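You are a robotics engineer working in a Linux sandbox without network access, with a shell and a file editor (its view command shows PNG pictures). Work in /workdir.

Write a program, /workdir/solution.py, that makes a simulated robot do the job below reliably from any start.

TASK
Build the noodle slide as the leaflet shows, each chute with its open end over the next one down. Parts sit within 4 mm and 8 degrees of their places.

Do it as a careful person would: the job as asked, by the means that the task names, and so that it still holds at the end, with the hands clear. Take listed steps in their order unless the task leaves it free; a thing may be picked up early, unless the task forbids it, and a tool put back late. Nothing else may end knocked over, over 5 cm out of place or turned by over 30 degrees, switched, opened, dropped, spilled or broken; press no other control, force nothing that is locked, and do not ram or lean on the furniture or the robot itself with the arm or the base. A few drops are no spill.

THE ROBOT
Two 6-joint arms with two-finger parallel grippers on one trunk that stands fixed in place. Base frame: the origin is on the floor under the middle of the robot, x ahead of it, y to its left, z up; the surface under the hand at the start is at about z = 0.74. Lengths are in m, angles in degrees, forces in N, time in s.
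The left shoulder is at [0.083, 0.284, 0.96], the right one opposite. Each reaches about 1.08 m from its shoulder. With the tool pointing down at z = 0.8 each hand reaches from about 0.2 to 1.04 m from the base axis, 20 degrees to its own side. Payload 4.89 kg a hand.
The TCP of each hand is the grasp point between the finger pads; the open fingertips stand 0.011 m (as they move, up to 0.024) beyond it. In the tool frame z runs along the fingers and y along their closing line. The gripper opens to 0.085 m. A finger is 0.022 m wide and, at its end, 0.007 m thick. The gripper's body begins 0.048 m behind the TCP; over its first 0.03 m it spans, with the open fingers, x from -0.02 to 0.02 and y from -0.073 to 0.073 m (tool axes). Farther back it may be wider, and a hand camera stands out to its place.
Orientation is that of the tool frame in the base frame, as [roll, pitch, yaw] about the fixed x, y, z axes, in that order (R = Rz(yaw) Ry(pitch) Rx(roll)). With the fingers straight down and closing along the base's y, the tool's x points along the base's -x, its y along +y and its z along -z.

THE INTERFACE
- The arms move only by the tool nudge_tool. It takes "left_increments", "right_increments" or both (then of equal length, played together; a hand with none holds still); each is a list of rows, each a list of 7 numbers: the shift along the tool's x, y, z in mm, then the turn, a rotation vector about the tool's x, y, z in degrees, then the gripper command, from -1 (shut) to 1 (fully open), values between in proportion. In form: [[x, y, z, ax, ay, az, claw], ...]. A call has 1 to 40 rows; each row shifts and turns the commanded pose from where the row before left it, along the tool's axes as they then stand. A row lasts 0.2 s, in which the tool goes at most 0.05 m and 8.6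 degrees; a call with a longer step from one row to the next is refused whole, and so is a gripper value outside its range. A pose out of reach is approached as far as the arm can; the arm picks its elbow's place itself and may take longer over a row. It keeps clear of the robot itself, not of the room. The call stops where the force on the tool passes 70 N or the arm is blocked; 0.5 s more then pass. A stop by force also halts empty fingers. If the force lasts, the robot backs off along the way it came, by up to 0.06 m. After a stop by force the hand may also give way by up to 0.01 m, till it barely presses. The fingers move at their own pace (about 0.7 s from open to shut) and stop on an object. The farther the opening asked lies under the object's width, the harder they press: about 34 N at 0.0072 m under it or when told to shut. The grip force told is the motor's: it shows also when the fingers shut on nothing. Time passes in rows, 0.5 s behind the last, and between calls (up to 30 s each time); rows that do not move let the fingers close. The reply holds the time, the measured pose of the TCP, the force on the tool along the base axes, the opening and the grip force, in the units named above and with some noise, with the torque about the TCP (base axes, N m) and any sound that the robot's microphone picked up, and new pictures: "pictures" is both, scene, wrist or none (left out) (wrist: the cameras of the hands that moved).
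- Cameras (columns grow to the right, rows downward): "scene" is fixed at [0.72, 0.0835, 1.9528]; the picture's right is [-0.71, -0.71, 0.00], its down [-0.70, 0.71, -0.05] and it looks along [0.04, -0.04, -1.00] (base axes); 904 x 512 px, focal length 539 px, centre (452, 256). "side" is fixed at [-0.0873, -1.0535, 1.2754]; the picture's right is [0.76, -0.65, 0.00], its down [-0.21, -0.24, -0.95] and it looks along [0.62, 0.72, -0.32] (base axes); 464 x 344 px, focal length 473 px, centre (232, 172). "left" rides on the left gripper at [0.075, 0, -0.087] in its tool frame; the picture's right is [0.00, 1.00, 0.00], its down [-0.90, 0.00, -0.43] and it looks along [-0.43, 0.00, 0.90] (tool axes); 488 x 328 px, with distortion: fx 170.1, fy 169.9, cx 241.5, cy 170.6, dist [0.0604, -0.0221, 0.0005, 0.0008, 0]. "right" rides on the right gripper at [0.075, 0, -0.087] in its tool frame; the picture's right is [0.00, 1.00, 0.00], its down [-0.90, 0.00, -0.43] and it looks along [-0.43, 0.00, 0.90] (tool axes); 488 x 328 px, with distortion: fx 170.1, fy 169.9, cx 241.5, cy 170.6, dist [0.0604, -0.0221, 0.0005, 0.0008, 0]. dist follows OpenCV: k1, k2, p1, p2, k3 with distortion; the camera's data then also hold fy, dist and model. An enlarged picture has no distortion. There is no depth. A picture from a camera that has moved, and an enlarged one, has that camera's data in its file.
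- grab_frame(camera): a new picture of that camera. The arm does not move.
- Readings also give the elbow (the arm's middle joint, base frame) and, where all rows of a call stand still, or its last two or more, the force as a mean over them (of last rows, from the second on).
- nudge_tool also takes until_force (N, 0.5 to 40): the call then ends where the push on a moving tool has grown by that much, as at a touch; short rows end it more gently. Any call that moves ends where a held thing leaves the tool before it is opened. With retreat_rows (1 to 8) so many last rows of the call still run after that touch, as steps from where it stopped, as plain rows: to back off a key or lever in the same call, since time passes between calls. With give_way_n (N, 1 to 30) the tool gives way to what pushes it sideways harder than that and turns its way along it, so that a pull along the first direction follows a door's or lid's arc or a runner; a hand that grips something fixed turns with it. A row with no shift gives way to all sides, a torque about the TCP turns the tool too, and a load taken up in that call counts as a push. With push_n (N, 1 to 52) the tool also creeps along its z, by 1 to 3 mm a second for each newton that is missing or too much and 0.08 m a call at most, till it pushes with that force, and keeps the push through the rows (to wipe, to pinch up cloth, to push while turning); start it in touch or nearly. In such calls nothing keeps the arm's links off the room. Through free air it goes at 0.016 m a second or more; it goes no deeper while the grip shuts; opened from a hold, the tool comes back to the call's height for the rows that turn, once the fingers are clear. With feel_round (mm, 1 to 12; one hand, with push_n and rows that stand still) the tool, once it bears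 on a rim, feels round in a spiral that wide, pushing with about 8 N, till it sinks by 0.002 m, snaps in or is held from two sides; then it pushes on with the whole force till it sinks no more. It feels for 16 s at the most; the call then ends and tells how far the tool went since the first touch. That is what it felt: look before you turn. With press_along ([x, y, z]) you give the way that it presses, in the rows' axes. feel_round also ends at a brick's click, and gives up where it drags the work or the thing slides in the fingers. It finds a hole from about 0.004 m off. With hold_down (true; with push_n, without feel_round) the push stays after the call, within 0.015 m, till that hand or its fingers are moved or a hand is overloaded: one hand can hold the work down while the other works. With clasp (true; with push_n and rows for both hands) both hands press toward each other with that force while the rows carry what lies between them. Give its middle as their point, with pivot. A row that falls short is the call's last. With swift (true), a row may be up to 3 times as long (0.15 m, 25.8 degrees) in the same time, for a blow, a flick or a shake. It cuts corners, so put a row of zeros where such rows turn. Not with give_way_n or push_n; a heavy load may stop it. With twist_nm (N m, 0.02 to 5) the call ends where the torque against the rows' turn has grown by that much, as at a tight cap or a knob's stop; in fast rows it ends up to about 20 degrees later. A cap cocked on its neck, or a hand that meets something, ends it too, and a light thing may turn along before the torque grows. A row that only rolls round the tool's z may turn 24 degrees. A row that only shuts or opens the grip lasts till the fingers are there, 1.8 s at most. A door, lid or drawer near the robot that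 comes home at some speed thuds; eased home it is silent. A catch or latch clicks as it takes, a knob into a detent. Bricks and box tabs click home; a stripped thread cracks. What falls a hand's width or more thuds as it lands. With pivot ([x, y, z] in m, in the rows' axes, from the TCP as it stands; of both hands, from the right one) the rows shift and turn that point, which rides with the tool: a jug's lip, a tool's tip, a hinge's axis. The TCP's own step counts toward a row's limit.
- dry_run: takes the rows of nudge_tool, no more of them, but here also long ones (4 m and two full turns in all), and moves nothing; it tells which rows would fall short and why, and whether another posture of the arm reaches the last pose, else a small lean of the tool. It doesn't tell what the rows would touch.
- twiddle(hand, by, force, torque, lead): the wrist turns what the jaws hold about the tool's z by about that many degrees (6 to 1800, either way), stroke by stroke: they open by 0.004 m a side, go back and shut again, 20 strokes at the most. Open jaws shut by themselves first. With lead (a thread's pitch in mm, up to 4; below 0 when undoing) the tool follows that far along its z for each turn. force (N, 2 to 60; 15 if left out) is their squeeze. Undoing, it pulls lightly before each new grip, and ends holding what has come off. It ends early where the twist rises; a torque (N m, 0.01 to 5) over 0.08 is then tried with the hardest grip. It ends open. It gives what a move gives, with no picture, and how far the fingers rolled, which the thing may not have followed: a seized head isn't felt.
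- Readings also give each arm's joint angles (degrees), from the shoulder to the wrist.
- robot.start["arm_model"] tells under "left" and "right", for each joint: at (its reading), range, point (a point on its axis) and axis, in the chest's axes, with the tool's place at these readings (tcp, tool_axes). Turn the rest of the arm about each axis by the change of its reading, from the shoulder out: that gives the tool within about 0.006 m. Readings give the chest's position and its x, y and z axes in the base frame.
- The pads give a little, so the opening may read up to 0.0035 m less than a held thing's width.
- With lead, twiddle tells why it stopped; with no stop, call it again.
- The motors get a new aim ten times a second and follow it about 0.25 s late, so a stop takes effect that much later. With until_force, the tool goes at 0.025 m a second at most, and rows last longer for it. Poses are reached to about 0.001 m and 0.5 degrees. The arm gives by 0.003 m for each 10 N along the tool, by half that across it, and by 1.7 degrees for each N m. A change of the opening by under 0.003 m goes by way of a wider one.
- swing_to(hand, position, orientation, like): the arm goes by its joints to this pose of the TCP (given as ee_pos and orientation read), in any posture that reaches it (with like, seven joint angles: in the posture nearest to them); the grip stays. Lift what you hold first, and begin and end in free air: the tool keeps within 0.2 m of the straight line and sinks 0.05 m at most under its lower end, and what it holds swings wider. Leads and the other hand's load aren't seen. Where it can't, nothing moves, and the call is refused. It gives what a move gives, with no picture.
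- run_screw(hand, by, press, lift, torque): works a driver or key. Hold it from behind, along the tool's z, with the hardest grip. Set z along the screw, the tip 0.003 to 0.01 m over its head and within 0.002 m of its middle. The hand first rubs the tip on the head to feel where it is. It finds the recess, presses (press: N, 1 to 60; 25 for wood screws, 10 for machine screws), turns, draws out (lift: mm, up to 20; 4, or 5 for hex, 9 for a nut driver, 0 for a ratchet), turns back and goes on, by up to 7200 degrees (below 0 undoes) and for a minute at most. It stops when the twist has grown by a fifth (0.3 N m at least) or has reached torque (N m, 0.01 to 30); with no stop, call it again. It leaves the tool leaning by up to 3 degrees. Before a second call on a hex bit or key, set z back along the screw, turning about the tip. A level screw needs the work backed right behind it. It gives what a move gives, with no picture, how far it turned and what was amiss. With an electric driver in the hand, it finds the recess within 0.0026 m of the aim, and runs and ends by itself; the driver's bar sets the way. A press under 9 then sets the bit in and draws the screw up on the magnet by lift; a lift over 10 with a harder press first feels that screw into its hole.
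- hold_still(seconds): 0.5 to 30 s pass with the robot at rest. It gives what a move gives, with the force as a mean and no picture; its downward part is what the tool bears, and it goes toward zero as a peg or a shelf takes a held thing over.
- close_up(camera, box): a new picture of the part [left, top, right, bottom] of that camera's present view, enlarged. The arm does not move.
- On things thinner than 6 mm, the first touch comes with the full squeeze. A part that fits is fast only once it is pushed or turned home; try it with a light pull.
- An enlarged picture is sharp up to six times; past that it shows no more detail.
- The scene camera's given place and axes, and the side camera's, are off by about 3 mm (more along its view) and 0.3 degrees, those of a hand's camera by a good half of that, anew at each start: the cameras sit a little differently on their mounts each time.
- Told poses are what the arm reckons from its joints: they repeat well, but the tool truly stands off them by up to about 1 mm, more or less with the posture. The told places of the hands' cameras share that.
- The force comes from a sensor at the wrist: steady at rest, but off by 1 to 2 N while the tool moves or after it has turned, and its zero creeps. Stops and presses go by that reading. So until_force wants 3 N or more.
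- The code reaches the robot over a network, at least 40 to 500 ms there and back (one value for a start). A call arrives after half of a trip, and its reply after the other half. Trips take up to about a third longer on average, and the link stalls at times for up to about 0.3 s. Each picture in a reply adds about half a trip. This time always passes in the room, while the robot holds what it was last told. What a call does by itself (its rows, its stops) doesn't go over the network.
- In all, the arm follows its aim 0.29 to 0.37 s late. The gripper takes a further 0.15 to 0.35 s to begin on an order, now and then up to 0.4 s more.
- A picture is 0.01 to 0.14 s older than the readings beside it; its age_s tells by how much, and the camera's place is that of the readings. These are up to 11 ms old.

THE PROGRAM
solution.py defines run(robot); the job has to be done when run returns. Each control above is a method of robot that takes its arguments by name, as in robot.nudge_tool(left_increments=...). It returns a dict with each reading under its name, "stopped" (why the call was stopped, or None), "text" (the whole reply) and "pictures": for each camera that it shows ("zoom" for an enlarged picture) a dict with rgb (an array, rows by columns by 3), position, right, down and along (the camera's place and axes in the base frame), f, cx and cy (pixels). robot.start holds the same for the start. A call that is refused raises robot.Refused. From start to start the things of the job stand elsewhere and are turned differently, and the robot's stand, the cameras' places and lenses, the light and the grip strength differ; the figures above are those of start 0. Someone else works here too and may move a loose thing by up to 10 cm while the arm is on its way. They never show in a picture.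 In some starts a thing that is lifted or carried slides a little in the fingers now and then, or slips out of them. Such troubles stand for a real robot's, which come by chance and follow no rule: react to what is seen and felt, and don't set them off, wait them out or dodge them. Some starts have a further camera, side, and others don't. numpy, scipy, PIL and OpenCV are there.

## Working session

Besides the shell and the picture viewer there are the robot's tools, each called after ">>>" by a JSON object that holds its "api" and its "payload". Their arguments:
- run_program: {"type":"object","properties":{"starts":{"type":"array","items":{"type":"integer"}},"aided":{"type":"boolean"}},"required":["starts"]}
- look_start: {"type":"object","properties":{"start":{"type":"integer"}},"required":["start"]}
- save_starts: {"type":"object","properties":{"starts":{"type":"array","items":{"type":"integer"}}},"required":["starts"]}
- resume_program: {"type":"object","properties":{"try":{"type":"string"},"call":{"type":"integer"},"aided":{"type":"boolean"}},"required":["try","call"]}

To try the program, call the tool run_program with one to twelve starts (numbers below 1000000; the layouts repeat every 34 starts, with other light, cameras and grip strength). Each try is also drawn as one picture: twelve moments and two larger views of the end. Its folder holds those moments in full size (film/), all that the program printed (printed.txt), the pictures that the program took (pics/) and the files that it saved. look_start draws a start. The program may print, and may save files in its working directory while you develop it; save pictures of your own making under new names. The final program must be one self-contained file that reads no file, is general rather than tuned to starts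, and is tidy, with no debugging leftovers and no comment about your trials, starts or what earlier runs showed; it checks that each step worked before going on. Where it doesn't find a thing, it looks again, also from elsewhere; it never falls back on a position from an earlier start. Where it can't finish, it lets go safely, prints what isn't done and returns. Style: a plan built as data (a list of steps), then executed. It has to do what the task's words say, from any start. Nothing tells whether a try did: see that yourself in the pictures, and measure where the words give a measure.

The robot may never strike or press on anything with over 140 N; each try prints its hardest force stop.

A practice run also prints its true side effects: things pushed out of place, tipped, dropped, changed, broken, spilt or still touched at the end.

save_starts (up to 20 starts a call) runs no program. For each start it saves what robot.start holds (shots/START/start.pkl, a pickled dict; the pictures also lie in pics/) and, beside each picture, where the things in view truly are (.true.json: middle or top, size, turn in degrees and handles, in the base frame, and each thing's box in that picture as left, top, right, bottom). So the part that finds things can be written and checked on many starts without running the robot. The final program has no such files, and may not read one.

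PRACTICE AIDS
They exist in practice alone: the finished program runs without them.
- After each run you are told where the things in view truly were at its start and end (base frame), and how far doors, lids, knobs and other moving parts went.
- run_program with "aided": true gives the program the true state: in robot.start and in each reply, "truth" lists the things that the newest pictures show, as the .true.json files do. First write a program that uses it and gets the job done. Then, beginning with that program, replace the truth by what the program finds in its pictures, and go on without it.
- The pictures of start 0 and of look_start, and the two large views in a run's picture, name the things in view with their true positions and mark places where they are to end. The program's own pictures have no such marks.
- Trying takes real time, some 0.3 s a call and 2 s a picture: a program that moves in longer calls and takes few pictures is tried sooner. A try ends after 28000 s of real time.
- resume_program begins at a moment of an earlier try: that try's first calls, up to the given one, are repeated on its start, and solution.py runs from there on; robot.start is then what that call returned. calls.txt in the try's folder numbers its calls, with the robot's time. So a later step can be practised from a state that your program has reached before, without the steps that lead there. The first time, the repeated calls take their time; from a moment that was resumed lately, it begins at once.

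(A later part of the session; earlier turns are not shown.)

```bash
cd /workdir; cmp solution.py /tmp/final_v3.py && echo same; wc solution.py; cd dev && python3 ends2.py 032 257=800,106,179 156=832,-42,-88 157=874,-50,-86 158=861,18,-88 159=851,-38,-5 160=841,-49,-93 161=858,-46,-96 162=872,-102,-90 163=827,-7,-87 164=788,-127,-14 165=835,5,-90 166=835,-95,-90; cat ends2.py
```

```text
same
  2105  13317 109212 solution.py
257 cup 0.63 off 1.8 mm 0
156 cup 0.63 off 0.3 mm 0
157 cup 0.59 off 1.5 mm 0
158 cup 0.66 off 1.7 mm 0
159 cup 0.58 off 0.4 mm 0
160 cup 0.59 off 1.3 mm 0
161 cup 0.70 off 1.4 mm 0
162 cup 0.65 off 1.3 mm 0
163 cup 0.63 off 1.3 mm 0
164 cup 0.71 off 1.6 mm 0
165 cup 0.79 off 1.1 mm 0
166 cup 0.66 off 1.4 mm 0
from util import *
# usage: run  then  start=base x y yaw
run=sys.argv[1]; ims=[]
for a in sys.argv[2:]:
    s,b=a.split('='); x,y,yaw=map(float,b.split(',')); B=at(x*MM,y*MM,TABLE,yaw)
    fs=sorted(glob.glob(f'/workdir/runs/{run}_start{s}/pics/*.png')); i=max(k for k,f in enumerate(fs) if f.endswith('scene.png'))
    w=loadpic(fs[i][:-4]); tiles=[t for t in (loadpic(f[:-4]) for f in fs[i+1:]) if t['position']==w['position']]
    v=View(stitch(w,tiles,3)); r=0.00095
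    G=np.stack(np.meshgrid(np.arange(-.21,.22,r),np.arange(.21,-.14,-r),[.02]),-1)[:,:,0]
    px=v.pixels(carry(B,G)).astype('f4'); im=cv2.remap(v.rgb[...,::-1].copy(),px[...,0],px[...,1],cv2.INTER_CUBIC)
    # the cup's rim against its seat, relative to the base as the same picture shows it
    v.balance(FOREGROUND); Bf=fit(BASE.shape,B,[v],spread((8,8,.2),(.02,.02,2)),reach=14); Bf=fit(BASE.shape,Bf,[v],spread((2,2,.2),(.02,.02,1)),reach=3)
    S=Bf@seat_of(PLAN[1]); q,P=refine(CUP.shape,S,[v],spread((3,3,.3),(.3,.3,1)),reach=4); print(s,'cup %.2f off %.1f mm'%(q,gap(P,S)[0]/MM),len(fs)-i-1-len(tiles))
    cv2.putText(im,str(s),(5,22),0,.8,(0,0,255),2); ims.append(im)
ims+=[ims[0]*0]*(-len(ims)%4)
cv2.imwrite('o.png',np.vstack([np.hstack(ims[k:k+4]) for k in range(0,len(ims),4)]))
```

View /workdir/dev/o.png

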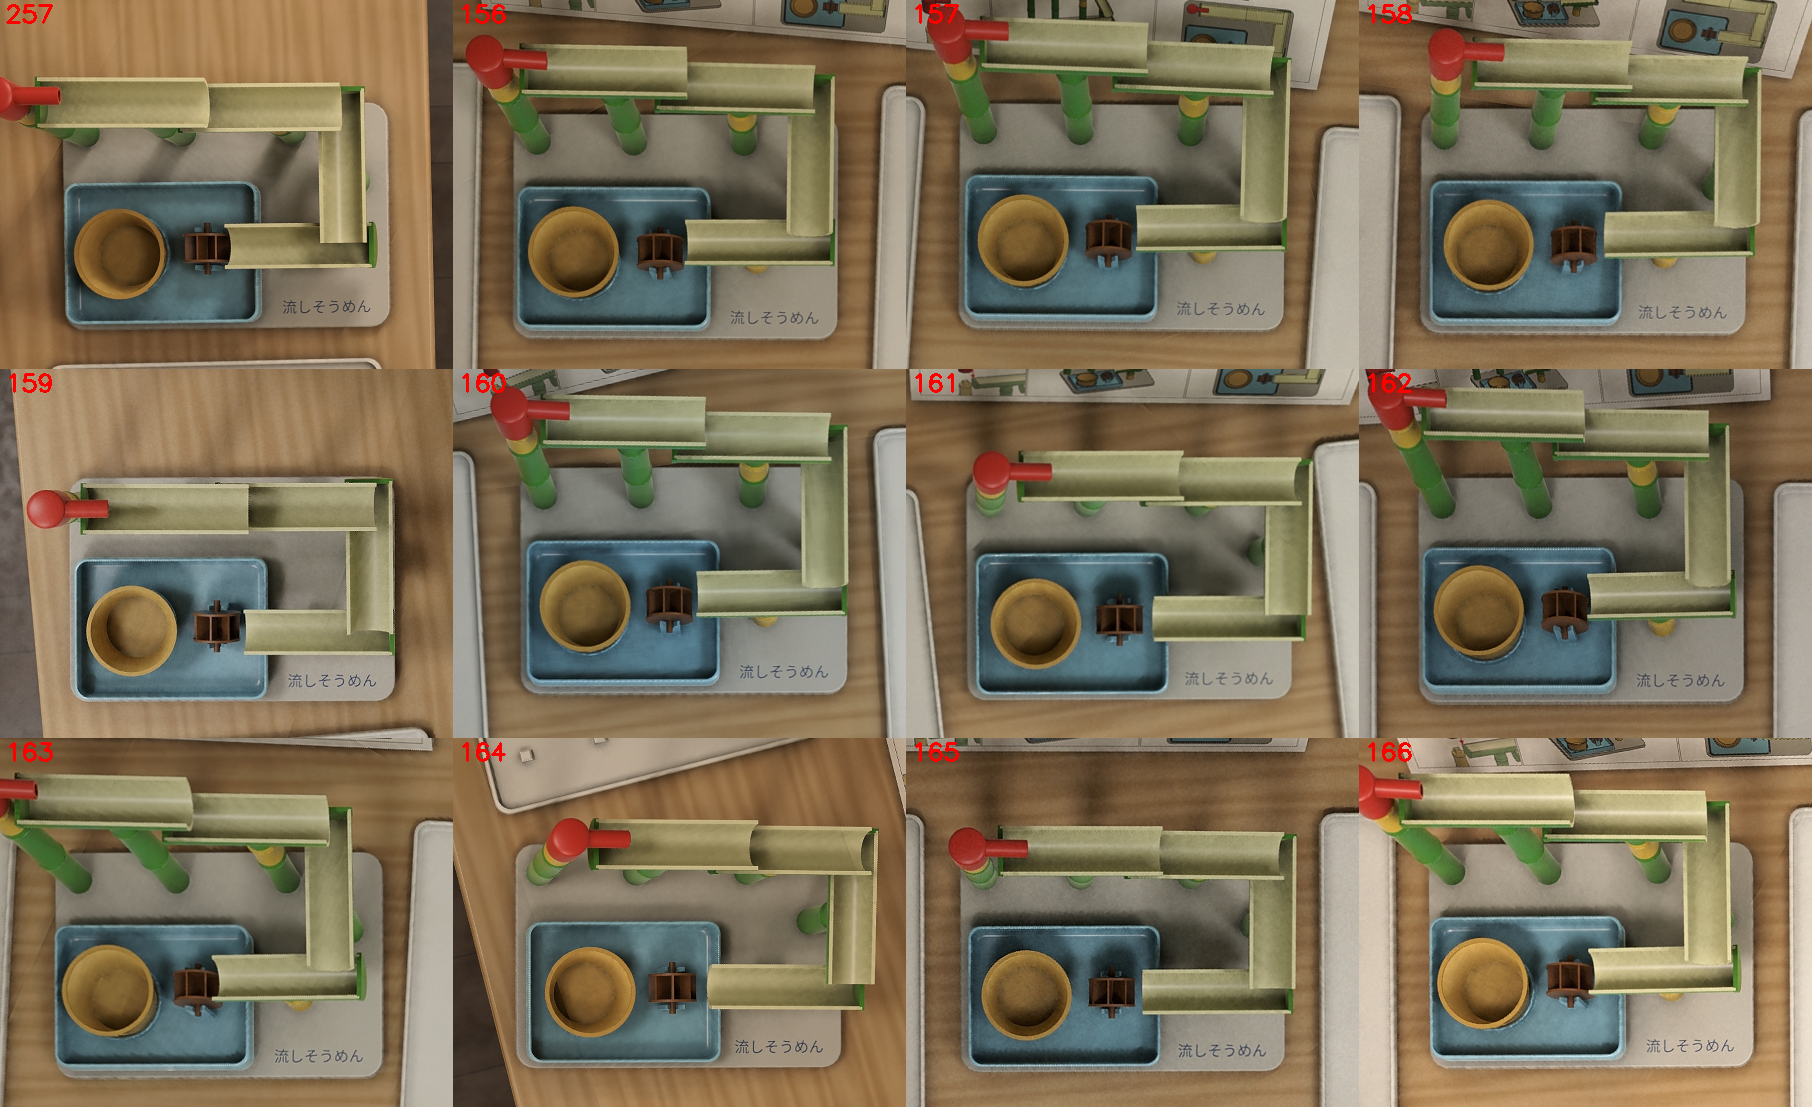

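```bash
cd /workdir; cat dev/ends.py | cut -c1-260; ls runs/032_start160; echo; cat runs/032_start160/printed.txt | tail -40; ls runs | tail -30
```

```text
from util import *
# base; short posts; long posts; chutes; spout; wheel  (x y z in mm, yaw)
D={32:"850 154 -85|919 293 922 5,935 96 850 95,825 74 778 -85|927 201 796 -177,927 201 868 5,936 96 796 -86,919 293 796 5,893 32 796 6,919 292 868 5|825 70 811 95,935 101 883 -86,897 32 847 -175,926 205 919 -85|920 277 953 -85|818 164 782 -85",
33:"849 -64 -90|929 69 922 -180,930 -128 850 0,818 -141 778 91|929 -23 796 90,929 69 796 -179,929 69 868 1,929 -23 868 0,882 -189 796 -89,930 -128 796 0|886 -189 847 -179,817 -145 811 91,929 -18 919 -89,930 -124 883 -90|929 53 953 -90|817 -52 782 -90",
54:"832 -42 -88|803 -120 778 91,914 -104 850 -88,908 92 922 1|911 0 796 -87,868 -166 796 -88,914 -105 796 -178,911 0 868 -87,908 92 868 92,908 92 796 -178|803 -125 811 91,914 -100 883 -88,873 -166 847 -178,911 5 919 -88|908 76 953 -89|800 -31 782 -87",
55:"874 -50 -86|847 -128 778 -87,959 -109 850 -86,945 87 922 94|951 -5 868 -88,914 -173 796 -86,946 87 868 -86,952 -5 796 3,946 87 796 -86,958 -110 796 94|919 -173 847 -176,951 -1 919 -87,847 -133 811 93,959 -105 883 -86|946 71 953 -86|841 -39 782 -86",
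56:"861 18 -88|943 -44 850 2,831 -60 778 -178,937 152 922 91|937 152 796 92,897 -106 796 -88,943 -45 796 2,940 60 868 92,940 60 796 -88,937 153 868 2|943 -40 883 -88,831 -65 811 92,901 -106 847 -178,940 64 919 -88|937 136 953 -89|828 28 782 -88",
57:"851 -38 -5|923 36 850 -95,925 -76 778 -95,726 53 922 -5|726 53 796 85,818 45 868 -95,726 53 868 -95,818 45 796 -95,978 -16 796 -95,923 36 796 -5|979 -12 847 -95,929 -76 811 175,919 36 883 -5,813 45 919 -5|742 51 953 -5|836 -69 782 -5",
58:"841 -49 -93|918 -118 850 -93,806 -124 778 177,927 79 922 88|923 -13 796 177,867 -175 796 88,918 -118 796 87,927 79 796 177,923 -12 868 -92,927 79 868 177|872 -176 847 178,918 -114 883 -93,805 -128 811 87,923 -8 919 -92|927 62 953 -92|809 -36 782 -93",
59:"858 -46 -96|818 -120 778 -96,931 -119 850 -6,951 77 922 -6|877 -174 796 84,942 -14 868 -6,951 77 796 84,951 77 868 84,931 -119 796 -97,942 -14 796 -6|931 -114 883 -96,882 -174 847 174,818 -124 811 84,942 -10 919 -96|950 62 953 -96|829 -31 782 84",
60:"872 -102 -90|951 30 922 -88,952 -166 850 91,841 -179 778 0|951 30 796 90,951 30 868 -90,904 -227 796 -178,952 -167 796 -179,952 -61 868 -179,952 -61 796 0|953 -162 883 -89,841 -183 811 90,909 -227 847 -179,952 -57 919 -89|952 14 953 -87|841 -90 782 -90",
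61:"826 -7 -87|910 -68 850 -177,900 129 922 3,799 -85 778 -87|900 129 868 93,865 -130 796 -86,910 -67 796 93,904 37 868 -89,900 129 796 93,904 37 796 92|870 -129 847 -177,910 -64 883 -87,799 -90 811 93,904 41 919 -88|901 113 953 -88|796 3 782 -87",
62:"788 -126 -14|871 -65 850 -104,680 -16 922 -14,855 -176 778 166|871 -65 796 -104,917 -126 796 -14,680 -17 796 -104,680 -16 868 76,769 -39 868 76,769 -39 796 -104|859 -177 811 166,765 -38 919 -14,918 -122 847 -104,867 -64 883 -14|695 -20 953 -14|768 -154 782
63:"835 5 -90|915 -61 850 -90,916 137 922 0,803 -72 778 90|915 45 796 1,915 137 796 90,915 45 868 -90,916 137 868 0,867 -120 796 90,915 -61 796 -90|803 -76 811 90,872 -120 847 -180,915 49 919 -90,915 -57 883 -90|916 120 953 -91|803 17 782 -90"}
ims=[]
for s,d in D.items():
    b,*groups=d.split('|'); x,y,yaw=map(float,b.split()); B=at(x*MM,y*MM,TABLE,yaw); worst=[0,0]
    for kind,g in zip((SHORT_POST,LONG_POST,CHUTE,SPOUT,WHEEL),groups):
        P=np.array([list(map(float,e.split())) for e in g.split(',')]); used=set()
        for st in [t for t in PLAN if t.kind is kind]:
            S=B@seat_of(st); m=carry(S,kind.shape.middle)/MM; k=np.linalg.norm(P[:,:3]-m,axis=1).argmin(); assert k not in used; used.add(k)
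            per=360/len(kind.twins); e=(P[k,3]-yaw-st.facing+per/2)%per-per/2
            worst=[max(worst[0],np.linalg.norm(P[k,:3]-m)),max(worst[1],abs(e))]
    fs=sorted(glob.glob(f'/workdir/runs/025_start{s}/pics/*.png')); i=max(k for k,f in enumerate(fs) if f.endswith('scene.png'))
    w=loadpic(fs[i][:-4]); tiles=[t for t in (loadpic(f[:-4]) for f in fs[i+1:]) if t['position']==w['position']]
    v=View(stitch(w,tiles,3)); r=0.0008
    G=np.stack(np.meshgrid(np.arange(-.18,.2,r),np.arange(.15,-.14,-r),[.02]),-1)[:,:,0]
    px=v.pixels(carry(B,G)).astype('f4'); im=cv2.remap(v.rgb[...,::-1].copy(),px[...,0],px[...,1],cv2.INTER_CUBIC)
    cv2.putText(im,str(s),(5,22),0,.8,(0,0,255),2); ims.append(im)
    print(s,'worst %.1f mm %.0f deg'%tuple(worst),len(fs)-i-1-len(tiles),'hand pictures after the last survey')
cv2.imwrite('o.png',np.vstack([np.hstack(ims[k:k+4]) for k in (0,4,8)]))
calls.txt
film
film.png
pics
printed.txt
solution.py

Setback: the short post is not between the fingers
Setback: the base is not where it was
027_start149
027_start150
027_start151
027_start152
027_start153
027_start154
027_start155
027_start64
027_start65
027_start66
027_start67
028_start155
029_start155
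030_start170
030_start171
030_start189
031_start172
031_start223
032_start156
032_start157
032_start158
032_start159
032_start160
032_start161
032_start162
032_start163
032_start164
032_start165
032_start166
032_start257
```

>>> {"api": "run_program", "payload": {"starts": [167,168,169,173,174,175,176,177,178,179,180,181]}}

```text
start 167: the program ran to its end; ended at 1423 s after 590 calls; force stops 0; side effects: none; picture: runs/033_start167/film.png
truly, at the start (base frame, m): noodle slide base middle [0.866, -0.034, 0.765], turned -84.0 degrees; short post middle [0.849, 0.164, 0.768], turned 49.0 degrees; chute middle [0.684, -0.198, 0.761], turned 86.0 degrees; long post middle [0.779, 0.447, 0.782], turned 130.0 degrees; chute middle [0.816, -0.3, 0.765], turned 35.0 degrees; long post middle [0.75, 0.286, 0.786], turned -79.0 degrees; short post middle [0.675, 0.438, 0.764], turned -177.0 degrees; chute middle [0.86, -0.491, 0.761], turned 0.0 degrees; long post middle [0.641, 0.297, 0.782], turned -119.0 degrees; long post middle [0.724, 0.348, 0.786], turned -24.0 degrees; chute middle [1.031, -0.382, 0.757], turned 77.0 degrees; long post middle [0.663, 0.111, 0.782], turned 166.0 degrees; long post middle [0.64, -0.008, 0.782], turned -131.0 degrees; short post middle [0.916, 0.191, 0.768], turned -45.0 degrees; spout middle [0.682, -0.562, 0.759], turned -173.0 degrees; water wheel middle [0.914, -0.424, 0.769], turned -86.0 degrees
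truly, at the end (base frame, m): noodle slide base middle [0.866, -0.034, 0.765], turned -84.0 degrees; short post middle [0.952, -0.091, 0.85], turned 5.0 degrees; chute middle [0.915, -0.154, 0.847], turned -174.0 degrees; long post middle [0.932, 0.105, 0.868], turned 96.0 degrees; chute middle [0.952, -0.087, 0.883], turned -85.0 degrees; long post middle [0.911, -0.155, 0.796], turned -82.0 degrees; short post middle [0.842, -0.114, 0.778], turned -174.0 degrees; chute middle [0.842, -0.119, 0.811], turned 96.0 degrees; long post middle [0.953, -0.091, 0.796], turned -174.0 degrees; long post middle [0.942, 0.014, 0.868], turned -177.0 degrees; chute middle [0.941, 0.018, 0.919], turned -85.0 degrees; long post middle [0.932, 0.105, 0.796], turned 96.0 degrees; long post middle [0.942, 0.014, 0.796], turned -175.0 degrees; short post middle [0.932, 0.105, 0.922], turned 6.0 degrees; spout middle [0.933, 0.089, 0.953], turned -84.0 degrees; water wheel middle [0.833, -0.026, 0.782], turned -84.0 degrees
Setback: the cup is not between the fingers
Setback: the spout has slipped

start 168: the program ran to its end; ended at 967 s after 450 calls; force stops 0; side effects: none; picture: runs/033_start168/film.png
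truly, at the start (base frame, m): noodle slide base middle [0.85, 0.154, 0.765], turned -85.0 degrees; short post middle [0.685, 0.259, 0.764], turned 62.0 degrees; chute middle [0.697, -0.116, 0.765], turned -90.0 degrees; long post middle [0.773, 0.693, 0.782], turned 166.0 degrees; chute middle [0.804, -0.337, 0.761], turned -84.0 degrees; long post middle [0.723, 0.413, 0.786], turned -52.0 degrees; short post middle [0.624, 0.367, 0.764], turned 171.0 degrees; chute middle [0.855, -0.116, 0.765], turned -90.0 degrees; long post middle [0.622, 0.411, 0.782], turned -90.0 degrees; long post middle [0.635, 0.149, 0.782], turned -3.0 degrees; chute middle [1.028, -0.196, 0.761], turned -48.0 degrees; long post middle [1.031, 0.532, 0.782], turned 56.0 degrees; long post middle [1.101, 0.402, 0.782], turned 17.0 degrees; short post middle [0.93, 0.367, 0.768], turned -49.0 degrees; spout middle [0.672, 0.014, 0.759], turned -40.0 degrees; water wheel middle [0.905, -0.24, 0.769], turned -90.0 degrees
truly, at the end (base frame, m): noodle slide base middle [0.85, 0.154, 0.765], turned -85.0 degrees; short post middle [0.919, 0.292, 0.922], turned 95.0 degrees; chute middle [0.826, 0.071, 0.811], turned 95.0 degrees; long post middle [0.927, 0.2, 0.796], turned -175.0 degrees; chute middle [0.935, 0.101, 0.883], turned -85.0 degrees; long post middle [0.936, 0.096, 0.796], turned 5.0 degrees; short post middle [0.936, 0.096, 0.85], turned 95.0 degrees; chute middle [0.898, 0.033, 0.847], turned -175.0 degrees; long post middle [0.893, 0.032, 0.796], turned -85.0 degrees; long post middle [0.919, 0.292, 0.796], turned 5.0 degrees; chute middle [0.926, 0.205, 0.919], turned -85.0 degrees; long post middle [0.919, 0.292, 0.868], turned 4.0 degrees; long post middle [0.927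, 0.2, 0.868], turned 6.0 degrees; short post middle [0.825, 0.075, 0.778], turned -85.0 degrees; spout middle [0.921, 0.276, 0.953], turned -84.0 degrees; water wheel middle [0.816, 0.163, 0.782], turned -85.0 degrees

start 169: the program ran to its end; ended at 838 s after 452 calls; force stops 0; side effects: none; picture: runs/033_start169/film.png
truly, at the start (base frame, m): noodle slide base middle [0.849, -0.064, 0.765], turned -90.0 degrees; short post middle [0.919, 0.313, 0.768], turned 172.0 degrees; chute middle [0.678, -0.096, 0.761], turned 89.0 degrees; long post middle [0.627, 0.104, 0.782], turned 116.0 degrees; chute middle [0.781, -0.534, 0.761], turned -107.0 degrees; long post middle [0.704, 0.186, 0.786], turned 102.0 degrees; short post middle [0.656, 0.048, 0.764], turned 25.0 degrees; chute middle [0.855, -0.316, 0.765], turned -90.0 degrees; long post middle [0.873, 0.317, 0.786], turned 14.0 degrees; long post middle [0.923, 0.404, 0.782], turned 24.0 degrees; chute middle [0.959, -0.305, 0.765], turned -167.0 degrees; long post middle [0.869, 0.417, 0.782], turned -81.0 degrees; long post middle [0.805, 0.446, 0.782], turned 43.0 degrees; short post middle [0.684, 0.24, 0.768], turned 101.0 degrees; spout middle [0.72, -0.4, 0.763], turned 97.0 degrees; water wheel middle [0.905, -0.44, 0.769], turned -90.0 degrees
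truly, at the end (base frame, m): noodle slide base middle [0.849, -0.064, 0.765], turned -90.0 degrees; short post middle [0.928, 0.069, 0.922], turned -179.0 degrees; chute middle [0.818, -0.146, 0.811], turned 90.0 degrees; long post middle [0.929, -0.023, 0.796], turned 90.0 degrees; chute middle [0.929, -0.019, 0.919], turned -89.0 degrees; long post middle [0.928, 0.069, 0.796], turned 180.0 degrees; short post middle [0.818, -0.141, 0.778], turned 0.0 degrees; chute middle [0.886, -0.189, 0.847], turned -179.0 degrees; long post middle [0.93, -0.128, 0.796], turned 0.0 degrees; long post middle [0.929, -0.023, 0.868], turned 1.0 degrees; chute middle [0.93, -0.125, 0.883], turned -90.0 degrees; long post middle [0.882, -0.189, 0.796], turned -90.0 degrees; long post middle [0.928, 0.069, 0.868], turned 1.0 degrees; short post middle [0.93, -0.129, 0.85], turned 90.0 degrees; spout middle [0.927, 0.053, 0.953], turned -90.0 degrees; water wheel middle [0.818, -0.052, 0.782], turned -89.0 degrees

start 173: the program ran to its end; ended at 1317 s after 563 calls; force stops 0; side effects: none; picture: runs/033_start173/film.png
truly, at the start (base frame, m): noodle slide base middle [0.836, 0.068, 0.765], turned -91.0 degrees; short post middle [0.869, 0.267, 0.768], turned 177.0 degrees; chute middle [0.67, -0.078, 0.762], turned -102.0 degrees; long post middle [0.639, 0.41, 0.782], turned 49.0 degrees; chute middle [0.776, -0.216, 0.765], turned -90.0 degrees; long post middle [0.849, 0.592, 0.782], turned 70.0 degrees; short post middle [0.7, 0.328, 0.768], turned -90.0 degrees; chute middle [0.831, -0.239, 0.765], turned -90.0 degrees; long post middle [0.993, 0.192, 0.782], turned 134.0 degrees; long post middle [0.94, 0.316, 0.786], turned -29.0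 degrees; chute middle [1.073, -0.254, 0.761], turned -93.0 degrees; long post middle [0.834, 0.343, 0.786], turned 149.0 degrees; long post middle [0.654, 0.032, 0.782], turned 159.0 degrees; short post middle [1.041, 0.326, 0.764], turned 83.0 degrees; spout middle [0.697, -0.444, 0.759], turned -155.0 degrees; water wheel middle [0.905, -0.34, 0.769], turned -90.0 degrees
truly, at the end (base frame, m): noodle slide base middle [0.836, 0.068, 0.765], turned -91.0 degrees; short post middle [0.803, -0.009, 0.778], turned 180.0 degrees; chute middle [0.803, -0.013, 0.811], turned 89.0 degrees; long post middle [0.916, 0.108, 0.868], turned 89.0 degrees; chute middle [0.917, 0.112, 0.919], turned -91.0 degrees; long post middle [0.915, 0.003, 0.796], turned -1.0 degrees; short post middle [0.917, 0.2, 0.922], turned 180.0 degrees; chute middle [0.871, -0.057, 0.847], turned 179.0 degrees; long post middle [0.866, -0.057, 0.796], turned 90.0 degrees; long post middle [0.916, 0.108, 0.796], turned 0.0 degrees; chute middle [0.915, 0.008, 0.883], turned -92.0 degrees; long post middle [0.917, 0.2, 0.868], turned 90.0 degrees; long post middle [0.917, 0.2, 0.796], turned 179.0 degrees; short post middle [0.915, 0.003, 0.85], turned 88.0 degrees; spout middle [0.917, 0.183, 0.953], turned -90.0 degrees; water wheel middle [0.805, 0.08, 0.782], turned -91.0 degrees
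Setback: the chute has slipped

start 174: the program ran to its end; ended at 863 s after 447 calls; force stops 0; side effects: none; picture: runs/033_start174/film.png
truly, at the start (base frame, m): noodle slide base middle [0.833, -0.052, 0.765], turned -90.0 degrees; short post middle [0.806, 0.489, 0.764], turned -10.0 degrees; chute middle [0.711, -0.457, 0.765], turned -4.0 degrees; long post middle [0.622, 0.204, 0.782], turned -111.0 degrees; chute middle [0.758, -0.328, 0.765], turned -84.0 degrees; long post middle [0.686, 0.376, 0.786], turned 93.0 degrees; short post middle [0.658, 0.463, 0.764], turned 102.0 degrees; chute middle [0.855, -0.316, 0.765], turned -90.0 degrees; long post middle [0.897, 0.164, 0.786], turned -120.0 degrees; long post middle [0.637, 0.139, 0.782], turned -100.0 degrees; chute middle [1.041, -0.359, 0.762], turned -176.0 degrees; long post middle [1.06, 0.219, 0.782], turned 26.0 degrees; long post middle [0.809, 0.182, 0.786], turned -100.0 degrees; short post middle [0.657, 0.049, 0.764], turned -27.0 degrees; spout middle [0.828, -0.552, 0.759], turned -82.0 degrees; water wheel middle [0.905, -0.44, 0.769], turned -90.0 degrees
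truly, at the end (base frame, m): noodle slide base middle [0.833, -0.052, 0.765], turned -90.0 degrees; short post middle [0.912, 0.081, 0.922], turned -89.0 degrees; chute middle [0.8, -0.132, 0.811], turned 90.0 degrees; long post middle [0.913, -0.116, 0.796], turned -180.0 degrees; chute middle [0.912, -0.112, 0.883], turned -89.0 degrees; long post middle [0.865, -0.176, 0.796], turned 91.0 degrees; short post middle [0.912, -0.117, 0.85], turned 91.0 degrees; chute middle [0.87, -0.176, 0.847], turned -180.0 degrees; long post middle [0.912, 0.081, 0.868], turned -90.0 degrees; long post middle [0.912, -0.011, 0.796], turned -91.0 degrees; chute middle [0.912, -0.006, 0.919], turned -90.0 degrees; long post middle [0.912, -0.011, 0.868], turned 1.0 degrees; long post middle [0.913, 0.081, 0.796], turned -180.0 degrees; short post middle [0.801, -0.128, 0.778], turned 0.0 degrees; spout middle [0.912, 0.065, 0.953], turned -89.0 degrees; water wheel middle [0.801, -0.04, 0.782], turned -90.0 degrees
Setback: the cup has slipped
Setback: the left arm was stopped: stopped in row 1 (left hand): the held thing left the tool; the commanded pose is now the measured one

start 175: the program ran to its end; ended at 1047 s after 464 calls; force stops 0; side effects: none; picture: runs/033_start175/film.png
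truly, at the start (base frame, m): noodle slide base middle [0.85, 0.05, 0.765], turned -88.0 degrees; short post middle [0.647, 0.205, 0.764], turned 35.0 degrees; chute middle [0.697, -0.216, 0.765], turned -90.0 degrees; long post middle [0.815, 0.373, 0.786], turned 13.0 degrees; chute middle [0.776, -0.216, 0.765], turned -90.0 degrees; long post middle [0.621, 0.37, 0.782], turned -101.0 degrees; short post middle [0.669, 0.047, 0.764], turned 113.0 degrees; chute middle [0.992, -0.32, 0.762], turned -91.0 degrees; long post middle [0.724, 0.396, 0.786], turned 112.0 degrees; long post middle [0.914, 0.295, 0.786], turned -146.0 degrees; chute middle [1.03, -0.221, 0.762], turned 176.0 degrees; long post middle [0.685, 0.567, 0.782], turned 154.0 degrees; long post middle [0.697, 0.317, 0.786], turned 3.0 degrees; short post middle [0.996, 0.298, 0.764], turned -173.0 degrees; spout middle [0.799, -0.363, 0.763], turned -99.0 degrees; water wheel middle [0.905, -0.34, 0.769], turned -90.0 degrees
truly, at the end (base frame, m): noodle slide base middle [0.85, 0.05, 0.765], turned -88.0 degrees; short post middle [0.927, 0.185, 0.922], turned -88.0 degrees; chute middle [0.82, -0.033, 0.811], turned 91.0 degrees; long post middle [0.932, -0.013, 0.796], turned 2.0 degrees; chute middle [0.889, -0.074, 0.847], turned -178.0 degrees; long post middle [0.927, 0.184, 0.868], turned -88.0 degrees; short post middle [0.82, -0.028, 0.778], turned 91.0 degrees; chute middle [0.929, 0.097, 0.919], turned -88.0 degrees; long post middle [0.929, 0.092, 0.868], turned 1.0 degrees; long post middle [0.929, 0.092, 0.796], turned -178.0 degrees; chute middle [0.931, -0.008, 0.883], turned -88.0 degrees; long post middle [0.885, -0.074, 0.796], turned -177.0 degrees; long post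 middle [0.927, 0.184, 0.796], turned 92.0 degrees; short post middle [0.932, -0.013, 0.85], turned -178.0 degrees; spout middle [0.927, 0.168, 0.953], turned -89.0 degrees; water wheel middle [0.818, 0.06, 0.782], turned -88.0 degrees

start 176: the program ran to its end; ended at 977 s after 451 calls; force stops 0; side effects: none; picture: runs/033_start176/film.png
truly, at the start (base frame, m): noodle slide base middle [0.876, -0.053, 0.765], turned -91.0 degrees; short post middle [0.692, 0.298, 0.768], turned -55.0 degrees; chute middle [0.697, -0.316, 0.765], turned -90.0 degrees; long post middle [0.619, 0.216, 0.782], turned -79.0 degrees; chute middle [0.776, -0.316, 0.765], turned -90.0 degrees; long post middle [0.776, 0.377, 0.786], turned -123.0 degrees; short post middle [0.898, 0.329, 0.768], turned 177.0 degrees; chute middle [0.855, -0.316, 0.765], turned -90.0 degrees; long post middle [0.644, 0.0, 0.782], turned -76.0 degrees; long post middle [0.626, 0.312, 0.782], turned -136.0 degrees; chute middle [0.934, -0.316, 0.765], turned -90.0 degrees; long post middle [0.759, 0.467, 0.782], turned 65.0 degrees; long post middle [0.696, 0.465, 0.782], turned 92.0 degrees; short post middle [0.945, 0.327, 0.768], turned 135.0 degrees; spout middle [0.843, -0.565, 0.759], turned 25.0 degrees; water wheel middle [0.905, -0.44, 0.769], turned -90.0 degrees
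truly, at the end (base frame, m): noodle slide base middle [0.876, -0.053, 0.765], turned -91.0 degrees; short post middle [0.955, -0.119, 0.85], turned -91.0 degrees; chute middle [0.957, -0.01, 0.919], turned -91.0 degrees; long post middle [0.957, -0.014, 0.796], turned -92.0 degrees; chute middle [0.955, -0.115, 0.883], turned -91.0 degrees; long post middle [0.959, 0.077, 0.868], turned 179.0 degrees; short post middle [0.842, -0.129, 0.778], turned 179.0 degrees; chute middle [0.842, -0.134, 0.811], turned 89.0 degrees; long post middle [0.959, 0.077, 0.796], turned -1.0 degrees; long post middle [0.955, -0.12, 0.796], turned 179.0 degrees; chute middle [0.909, -0.179, 0.847], turned 179.0 degrees; long post middle [0.957, -0.014, 0.868], turned 0.0 degrees; long post middle [0.905, -0.179, 0.796], turned 90.0 degrees; short post middle [0.958, 0.077, 0.922], turned 179.0 degrees; spout middle [0.958, 0.061, 0.953], turned -92.0 degrees; water wheel middle [0.843, -0.04, 0.782], turned -91.0 degrees

start 177: the program ran to its end; ended at 990 s after 480 calls; force stops 0; side effects: none; picture: runs/033_start177/film.png
truly, at the start (base frame, m): noodle slide base middle [0.83, 0.002, 0.765], turned -88.0 degrees; short post middle [0.994, 0.505, 0.764], turned -44.0 degrees; chute middle [0.697, -0.266, 0.765], turned -90.0 degrees; long post middle [0.784, 0.336, 0.786], turned -85.0 degrees; chute middle [0.776, -0.266, 0.765], turned -90.0 degrees; long post middle [0.65, 0.143, 0.782], turned -35.0 degrees; short post middle [0.664, -0.036, 0.764], turned -127.0 degrees; chute middle [0.855, -0.266, 0.765], turned -90.0 degrees; long post middle [0.624, 0.203, 0.782], turned -92.0 degrees; long post middle [0.886, 0.233, 0.786],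 turned -56.0 degrees; chute middle [0.934, -0.266, 0.765], turned -90.0 degrees; long post middle [0.873, 0.424, 0.786], turned -64.0 degrees; long post middle [0.978, 0.121, 0.782], turned -99.0 degrees; short post middle [0.611, 0.357, 0.764], turned -49.0 degrees; spout middle [0.723, -0.473, 0.759], turned 5.0 degrees; water wheel middle [0.905, -0.39, 0.769], turned -90.0 degrees
truly, at the end (base frame, m): noodle slide base middle [0.83, 0.002, 0.765], turned -88.0 degrees; short post middle [0.905, 0.136, 0.922], turned -89.0 degrees; chute middle [0.801, -0.081, 0.811], turned 92.0 degrees; long post middle [0.866, -0.122, 0.796], turned -87.0 degrees; chute middle [0.871, -0.122, 0.847], turned -178.0 degrees; long post middle [0.905, 0.136, 0.796], turned 2.0 degrees; short post middle [0.801, -0.077, 0.778], turned -178.0 degrees; chute middle [0.908, 0.048, 0.919], turned -87.0 degrees; long post middle [0.912, -0.06, 0.796], turned -87.0 degrees; long post middle [0.908, 0.044, 0.796], turned 2.0 degrees; chute middle [0.912, -0.055, 0.883], turned -88.0 degrees; long post middle [0.905, 0.136, 0.868], turned -88.0 degrees; long post middle [0.908, 0.044, 0.868], turned -88.0 degrees; short post middle [0.913, -0.06, 0.85], turned -88.0 degrees; spout middle [0.905, 0.12, 0.953], turned -89.0 degrees; water wheel middle [0.797, 0.012, 0.782], turned -88.0 degrees

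start 178: the program ran to its end; ended at 868 s after 450 calls; force stops 0; side effects: none; picture: runs/033_start178/film.png
truly, at the start (base frame, m): noodle slide base middle [0.85, -0.097, 0.765], turned -89.0 degrees; short post middle [0.796, 0.135, 0.768], turned -58.0 degrees; chute middle [0.635, -0.308, 0.761], turned -89.0 degrees; long post middle [0.719, 0.248, 0.786], turned 86.0 degrees; chute middle [0.789, -0.419, 0.765], turned -94.0 degrees; long post middle [0.784, 0.236, 0.786], turned 107.0 degrees; short post middle [0.68, -0.09, 0.764], turned 169.0 degrees; chute middle [0.855, -0.366, 0.765], turned -90.0 degrees; long post middle [0.706, -0.031, 0.782], turned -52.0 degrees; long post middle [0.926, 0.252, 0.786], turned 95.0 degrees; chute middle [1.092, -0.381, 0.761], turned -90.0 degrees; long post middle [0.647, 0.074, 0.782], turned -20.0 degrees; long post middle [0.758, 0.4, 0.782], turned 61.0 degrees; short post middle [0.637, 0.226, 0.764], turned 169.0 degrees; spout middle [0.671, -0.519, 0.763], turned -168.0 degrees; water wheel middle [0.905, -0.49, 0.769], turned -90.0 degrees
truly, at the end (base frame, m): noodle slide base middle [0.85, -0.097, 0.765], turned -89.0 degrees; short post middle [0.929, 0.036, 0.922], turned 1.0 degrees; chute middle [0.887, -0.222, 0.847], turned -179.0 degrees; long post middle [0.93, -0.162, 0.796], turned 90.0 degrees; chute middle [0.819, -0.179, 0.811], turned 90.0 degrees; long post middle [0.883, -0.222, 0.796], turned 92.0 degrees; short post middle [0.819, -0.174, 0.778], turned -180.0 degrees; chute middle [0.931, -0.157, 0.883], turned -90.0 degrees; long post middle [0.929, 0.036, 0.796], turned 1.0 degrees; long post middle [0.93, -0.056, 0.868], turned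 92.0 degrees; chute middle [0.93, -0.052, 0.919], turned -89.0 degrees; long post middle [0.93, -0.057, 0.796], turned 0.0 degrees; long post middle [0.928, 0.036, 0.868], turned 1.0 degrees; short post middle [0.931, -0.162, 0.85], turned -180.0 degrees; spout middle [0.929, 0.019, 0.953], turned -89.0 degrees; water wheel middle [0.818, -0.086, 0.782], turned -90.0 degrees

start 179: the program ran to its end; ended at 970 s after 476 calls; force stops 0; side effects: none; picture: runs/033_start179/film.png
truly, at the start (base frame, m): noodle slide base middle [0.852, -0.099, 0.765], turned -92.0 degrees; short post middle [0.876, 0.112, 0.768], turned -144.0 degrees; chute middle [0.697, -0.366, 0.765], turned -90.0 degrees; long post middle [1.028, 0.199, 0.782], turned 58.0 degrees; chute middle [0.776, -0.366, 0.765], turned -90.0 degrees; long post middle [0.626, 0.276, 0.782], turned -103.0 degrees; short post middle [0.696, -0.054, 0.764], turned -97.0 degrees; chute middle [0.855, -0.366, 0.765], turned -90.0 degrees; long post middle [0.687, 0.037, 0.782], turned -80.0 degrees; long post middle [0.852, 0.322, 0.786], turned -157.0 degrees; chute middle [1.083, -0.361, 0.761], turned 15.0 degrees; long post middle [0.947, 0.123, 0.786], turned -120.0 degrees; long post middle [0.628, -0.024, 0.782], turned -123.0 degrees; short post middle [0.797, 0.196, 0.768], turned -163.0 degrees; spout middle [0.759, -0.608, 0.759], turned 38.0 degrees; water wheel middle [0.905, -0.49, 0.769], turned -90.0 degrees
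truly, at the end (base frame, m): noodle slide base middle [0.852, -0.099, 0.765], turned -92.0 degrees; short post middle [0.938, 0.03, 0.922], turned 178.0 degrees; chute middle [0.929, -0.162, 0.883], turned -92.0 degrees; long post middle [0.934, -0.061, 0.868], turned 88.0 degrees; chute middle [0.884, -0.225, 0.847], turned 178.0 degrees; long post middle [0.93, -0.166, 0.796], turned 177.0 degrees; short post middle [0.817, -0.174, 0.778], turned -92.0 degrees; chute middle [0.816, -0.179, 0.811], turned 88.0 degrees; long post middle [0.937, 0.03, 0.796], turned -2.0 degrees; long post middle [0.937, 0.031, 0.868], turned 178.0 degrees; chute middle [0.935, -0.057, 0.919], turned -92.0 degrees; long post middle [0.879, -0.225, 0.796], turned 179.0 degrees; long post middle [0.934, -0.061, 0.796], turned -92.0 degrees; short post middle [0.93, -0.166, 0.85], turned 178.0 degrees; spout middle [0.938, 0.014, 0.953], turned -91.0 degrees; water wheel middle [0.82, -0.086, 0.782], turned -92.0 degrees

start 180: the program ran to its end; ended at 876 s after 429 calls; force stops 0; side effects: none; picture: runs/033_start180/film.png
truly, at the start (base frame, m): noodle slide base middle [0.834, -0.151, 0.765], turned -90.0 degrees; short post middle [0.725, 0.266, 0.768], turned 87.0 degrees; chute middle [0.628, -0.335, 0.761], turned -93.0 degrees; long post middle [0.622, 0.209, 0.782], turned 100.0 degrees; chute middle [0.773, -0.496, 0.765], turned 75.0 degrees; long post middle [0.787, 0.065, 0.786], turned 100.0 degrees; short post middle [0.646, -0.203, 0.764], turned -125.0 degrees; chute middle [0.848, -0.503, 0.765], turned 90.0 degrees; long post middle [0.762, 0.342, 0.782], turned 38.0 degrees; long post middle [0.893, 0.074, 0.786], turned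 51.0 degrees; chute middle [1.022, -0.43, 0.761], turned 5.0 degrees; long post middle [0.867, 0.231, 0.786], turned 144.0 degrees; long post middle [0.67, -0.149, 0.782], turned -47.0 degrees; short post middle [0.709, 0.196, 0.768], turned -127.0 degrees; spout middle [0.659, -0.545, 0.763], turned -165.0 degrees; water wheel middle [0.905, -0.54, 0.769], turned -90.0 degrees
truly, at the end (base frame, m): noodle slide base middle [0.834, -0.151, 0.765], turned -90.0 degrees; short post middle [0.913, -0.216, 0.85], turned 91.0 degrees; chute middle [0.871, -0.276, 0.847], turned 180.0 degrees; long post middle [0.914, -0.216, 0.796], turned 90.0 degrees; chute middle [0.802, -0.233, 0.811], turned 90.0 degrees; long post middle [0.914, -0.111, 0.796], turned 90.0 degrees; short post middle [0.802, -0.228, 0.778], turned -90.0 degrees; chute middle [0.913, -0.212, 0.883], turned -89.0 degrees; long post middle [0.913, -0.019, 0.868], turned 91.0 degrees; long post middle [0.866, -0.276, 0.796], turned 0.0 degrees; chute middle [0.914, -0.107, 0.919], turned -90.0 degrees; long post middle [0.914, -0.111, 0.868], turned 90.0 degrees; long post middle [0.914, -0.019, 0.796], turned 0.0 degrees; short post middle [0.913, -0.019, 0.922], turned 180.0 degrees; spout middle [0.913, -0.035, 0.953], turned -90.0 degrees; water wheel middle [0.802, -0.138, 0.782], turned -90.0 degrees

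start 181: the program ran to its end; ended at 811 s after 435 calls; force stops 0; side effects: none; picture: runs/033_start181/film.png
truly, at the start (base frame, m): noodle slide base middle [0.847, 0.007, 0.765], turned -87.0 degrees; short post middle [0.865, 0.324, 0.768], turned -102.0 degrees; chute middle [0.674, 0.017, 0.761], turned 103.0 degrees; long post middle [0.716, 0.506, 0.782], turned -147.0 degrees; chute middle [0.776, -0.266, 0.765], turned -90.0 degrees; long post middle [0.92, 0.218, 0.786], turned -177.0 degrees; short post middle [0.672, 0.133, 0.764], turned 39.0 degrees; chute middle [0.838, -0.413, 0.765], turned 89.0 degrees; long post middle [0.612, 0.385, 0.782], turned -158.0 degrees; long post middle [0.699, 0.221, 0.786], turned 16.0 degrees; chute middle [0.934, -0.266, 0.765], turned -90.0 degrees; long post middle [1.073, 0.298, 0.782], turned -55.0 degrees; long post middle [0.77, 0.271, 0.786], turned -137.0 degrees; short post middle [0.9, 0.394, 0.768], turned -45.0 degrees; spout middle [0.653, -0.188, 0.759], turned -58.0 degrees; water wheel middle [0.905, -0.39, 0.769], turned -90.0 degrees
truly, at the end (base frame, m): noodle slide base middle [0.847, 0.007, 0.765], turned -87.0 degrees; short post middle [0.919, 0.144, 0.922], turned -87.0 degrees; chute middle [0.891, -0.116, 0.847], turned -177.0 degrees; long post middle [0.886, -0.116, 0.796], turned 93.0 degrees; chute middle [0.819, -0.077, 0.811], turned 93.0 degrees; long post middle [0.924, 0.051, 0.796], turned -176.0 degrees; short post middle [0.819, -0.073, 0.778], turned 3.0 degrees; chute middle [0.924, 0.056, 0.919], turned -86.0 degrees; long post middle [0.919, 0.143, 0.868], turned -178.0 degrees; long post middle [0.919, 0.143, 0.796], turned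 93.0 degrees; chute middle [0.93, -0.049, 0.883], turned -87.0 degrees; long post middle [0.924, 0.052, 0.868], turned -86.0 degrees; long post middle [0.93, -0.054, 0.796], turned -176.0 degrees; short post middle [0.93, -0.053, 0.85], turned -87.0 degrees; spout middle [0.92, 0.127, 0.953], turned -87.0 degrees; water wheel middle [0.814, 0.017, 0.782], turned -86.0 degrees
```

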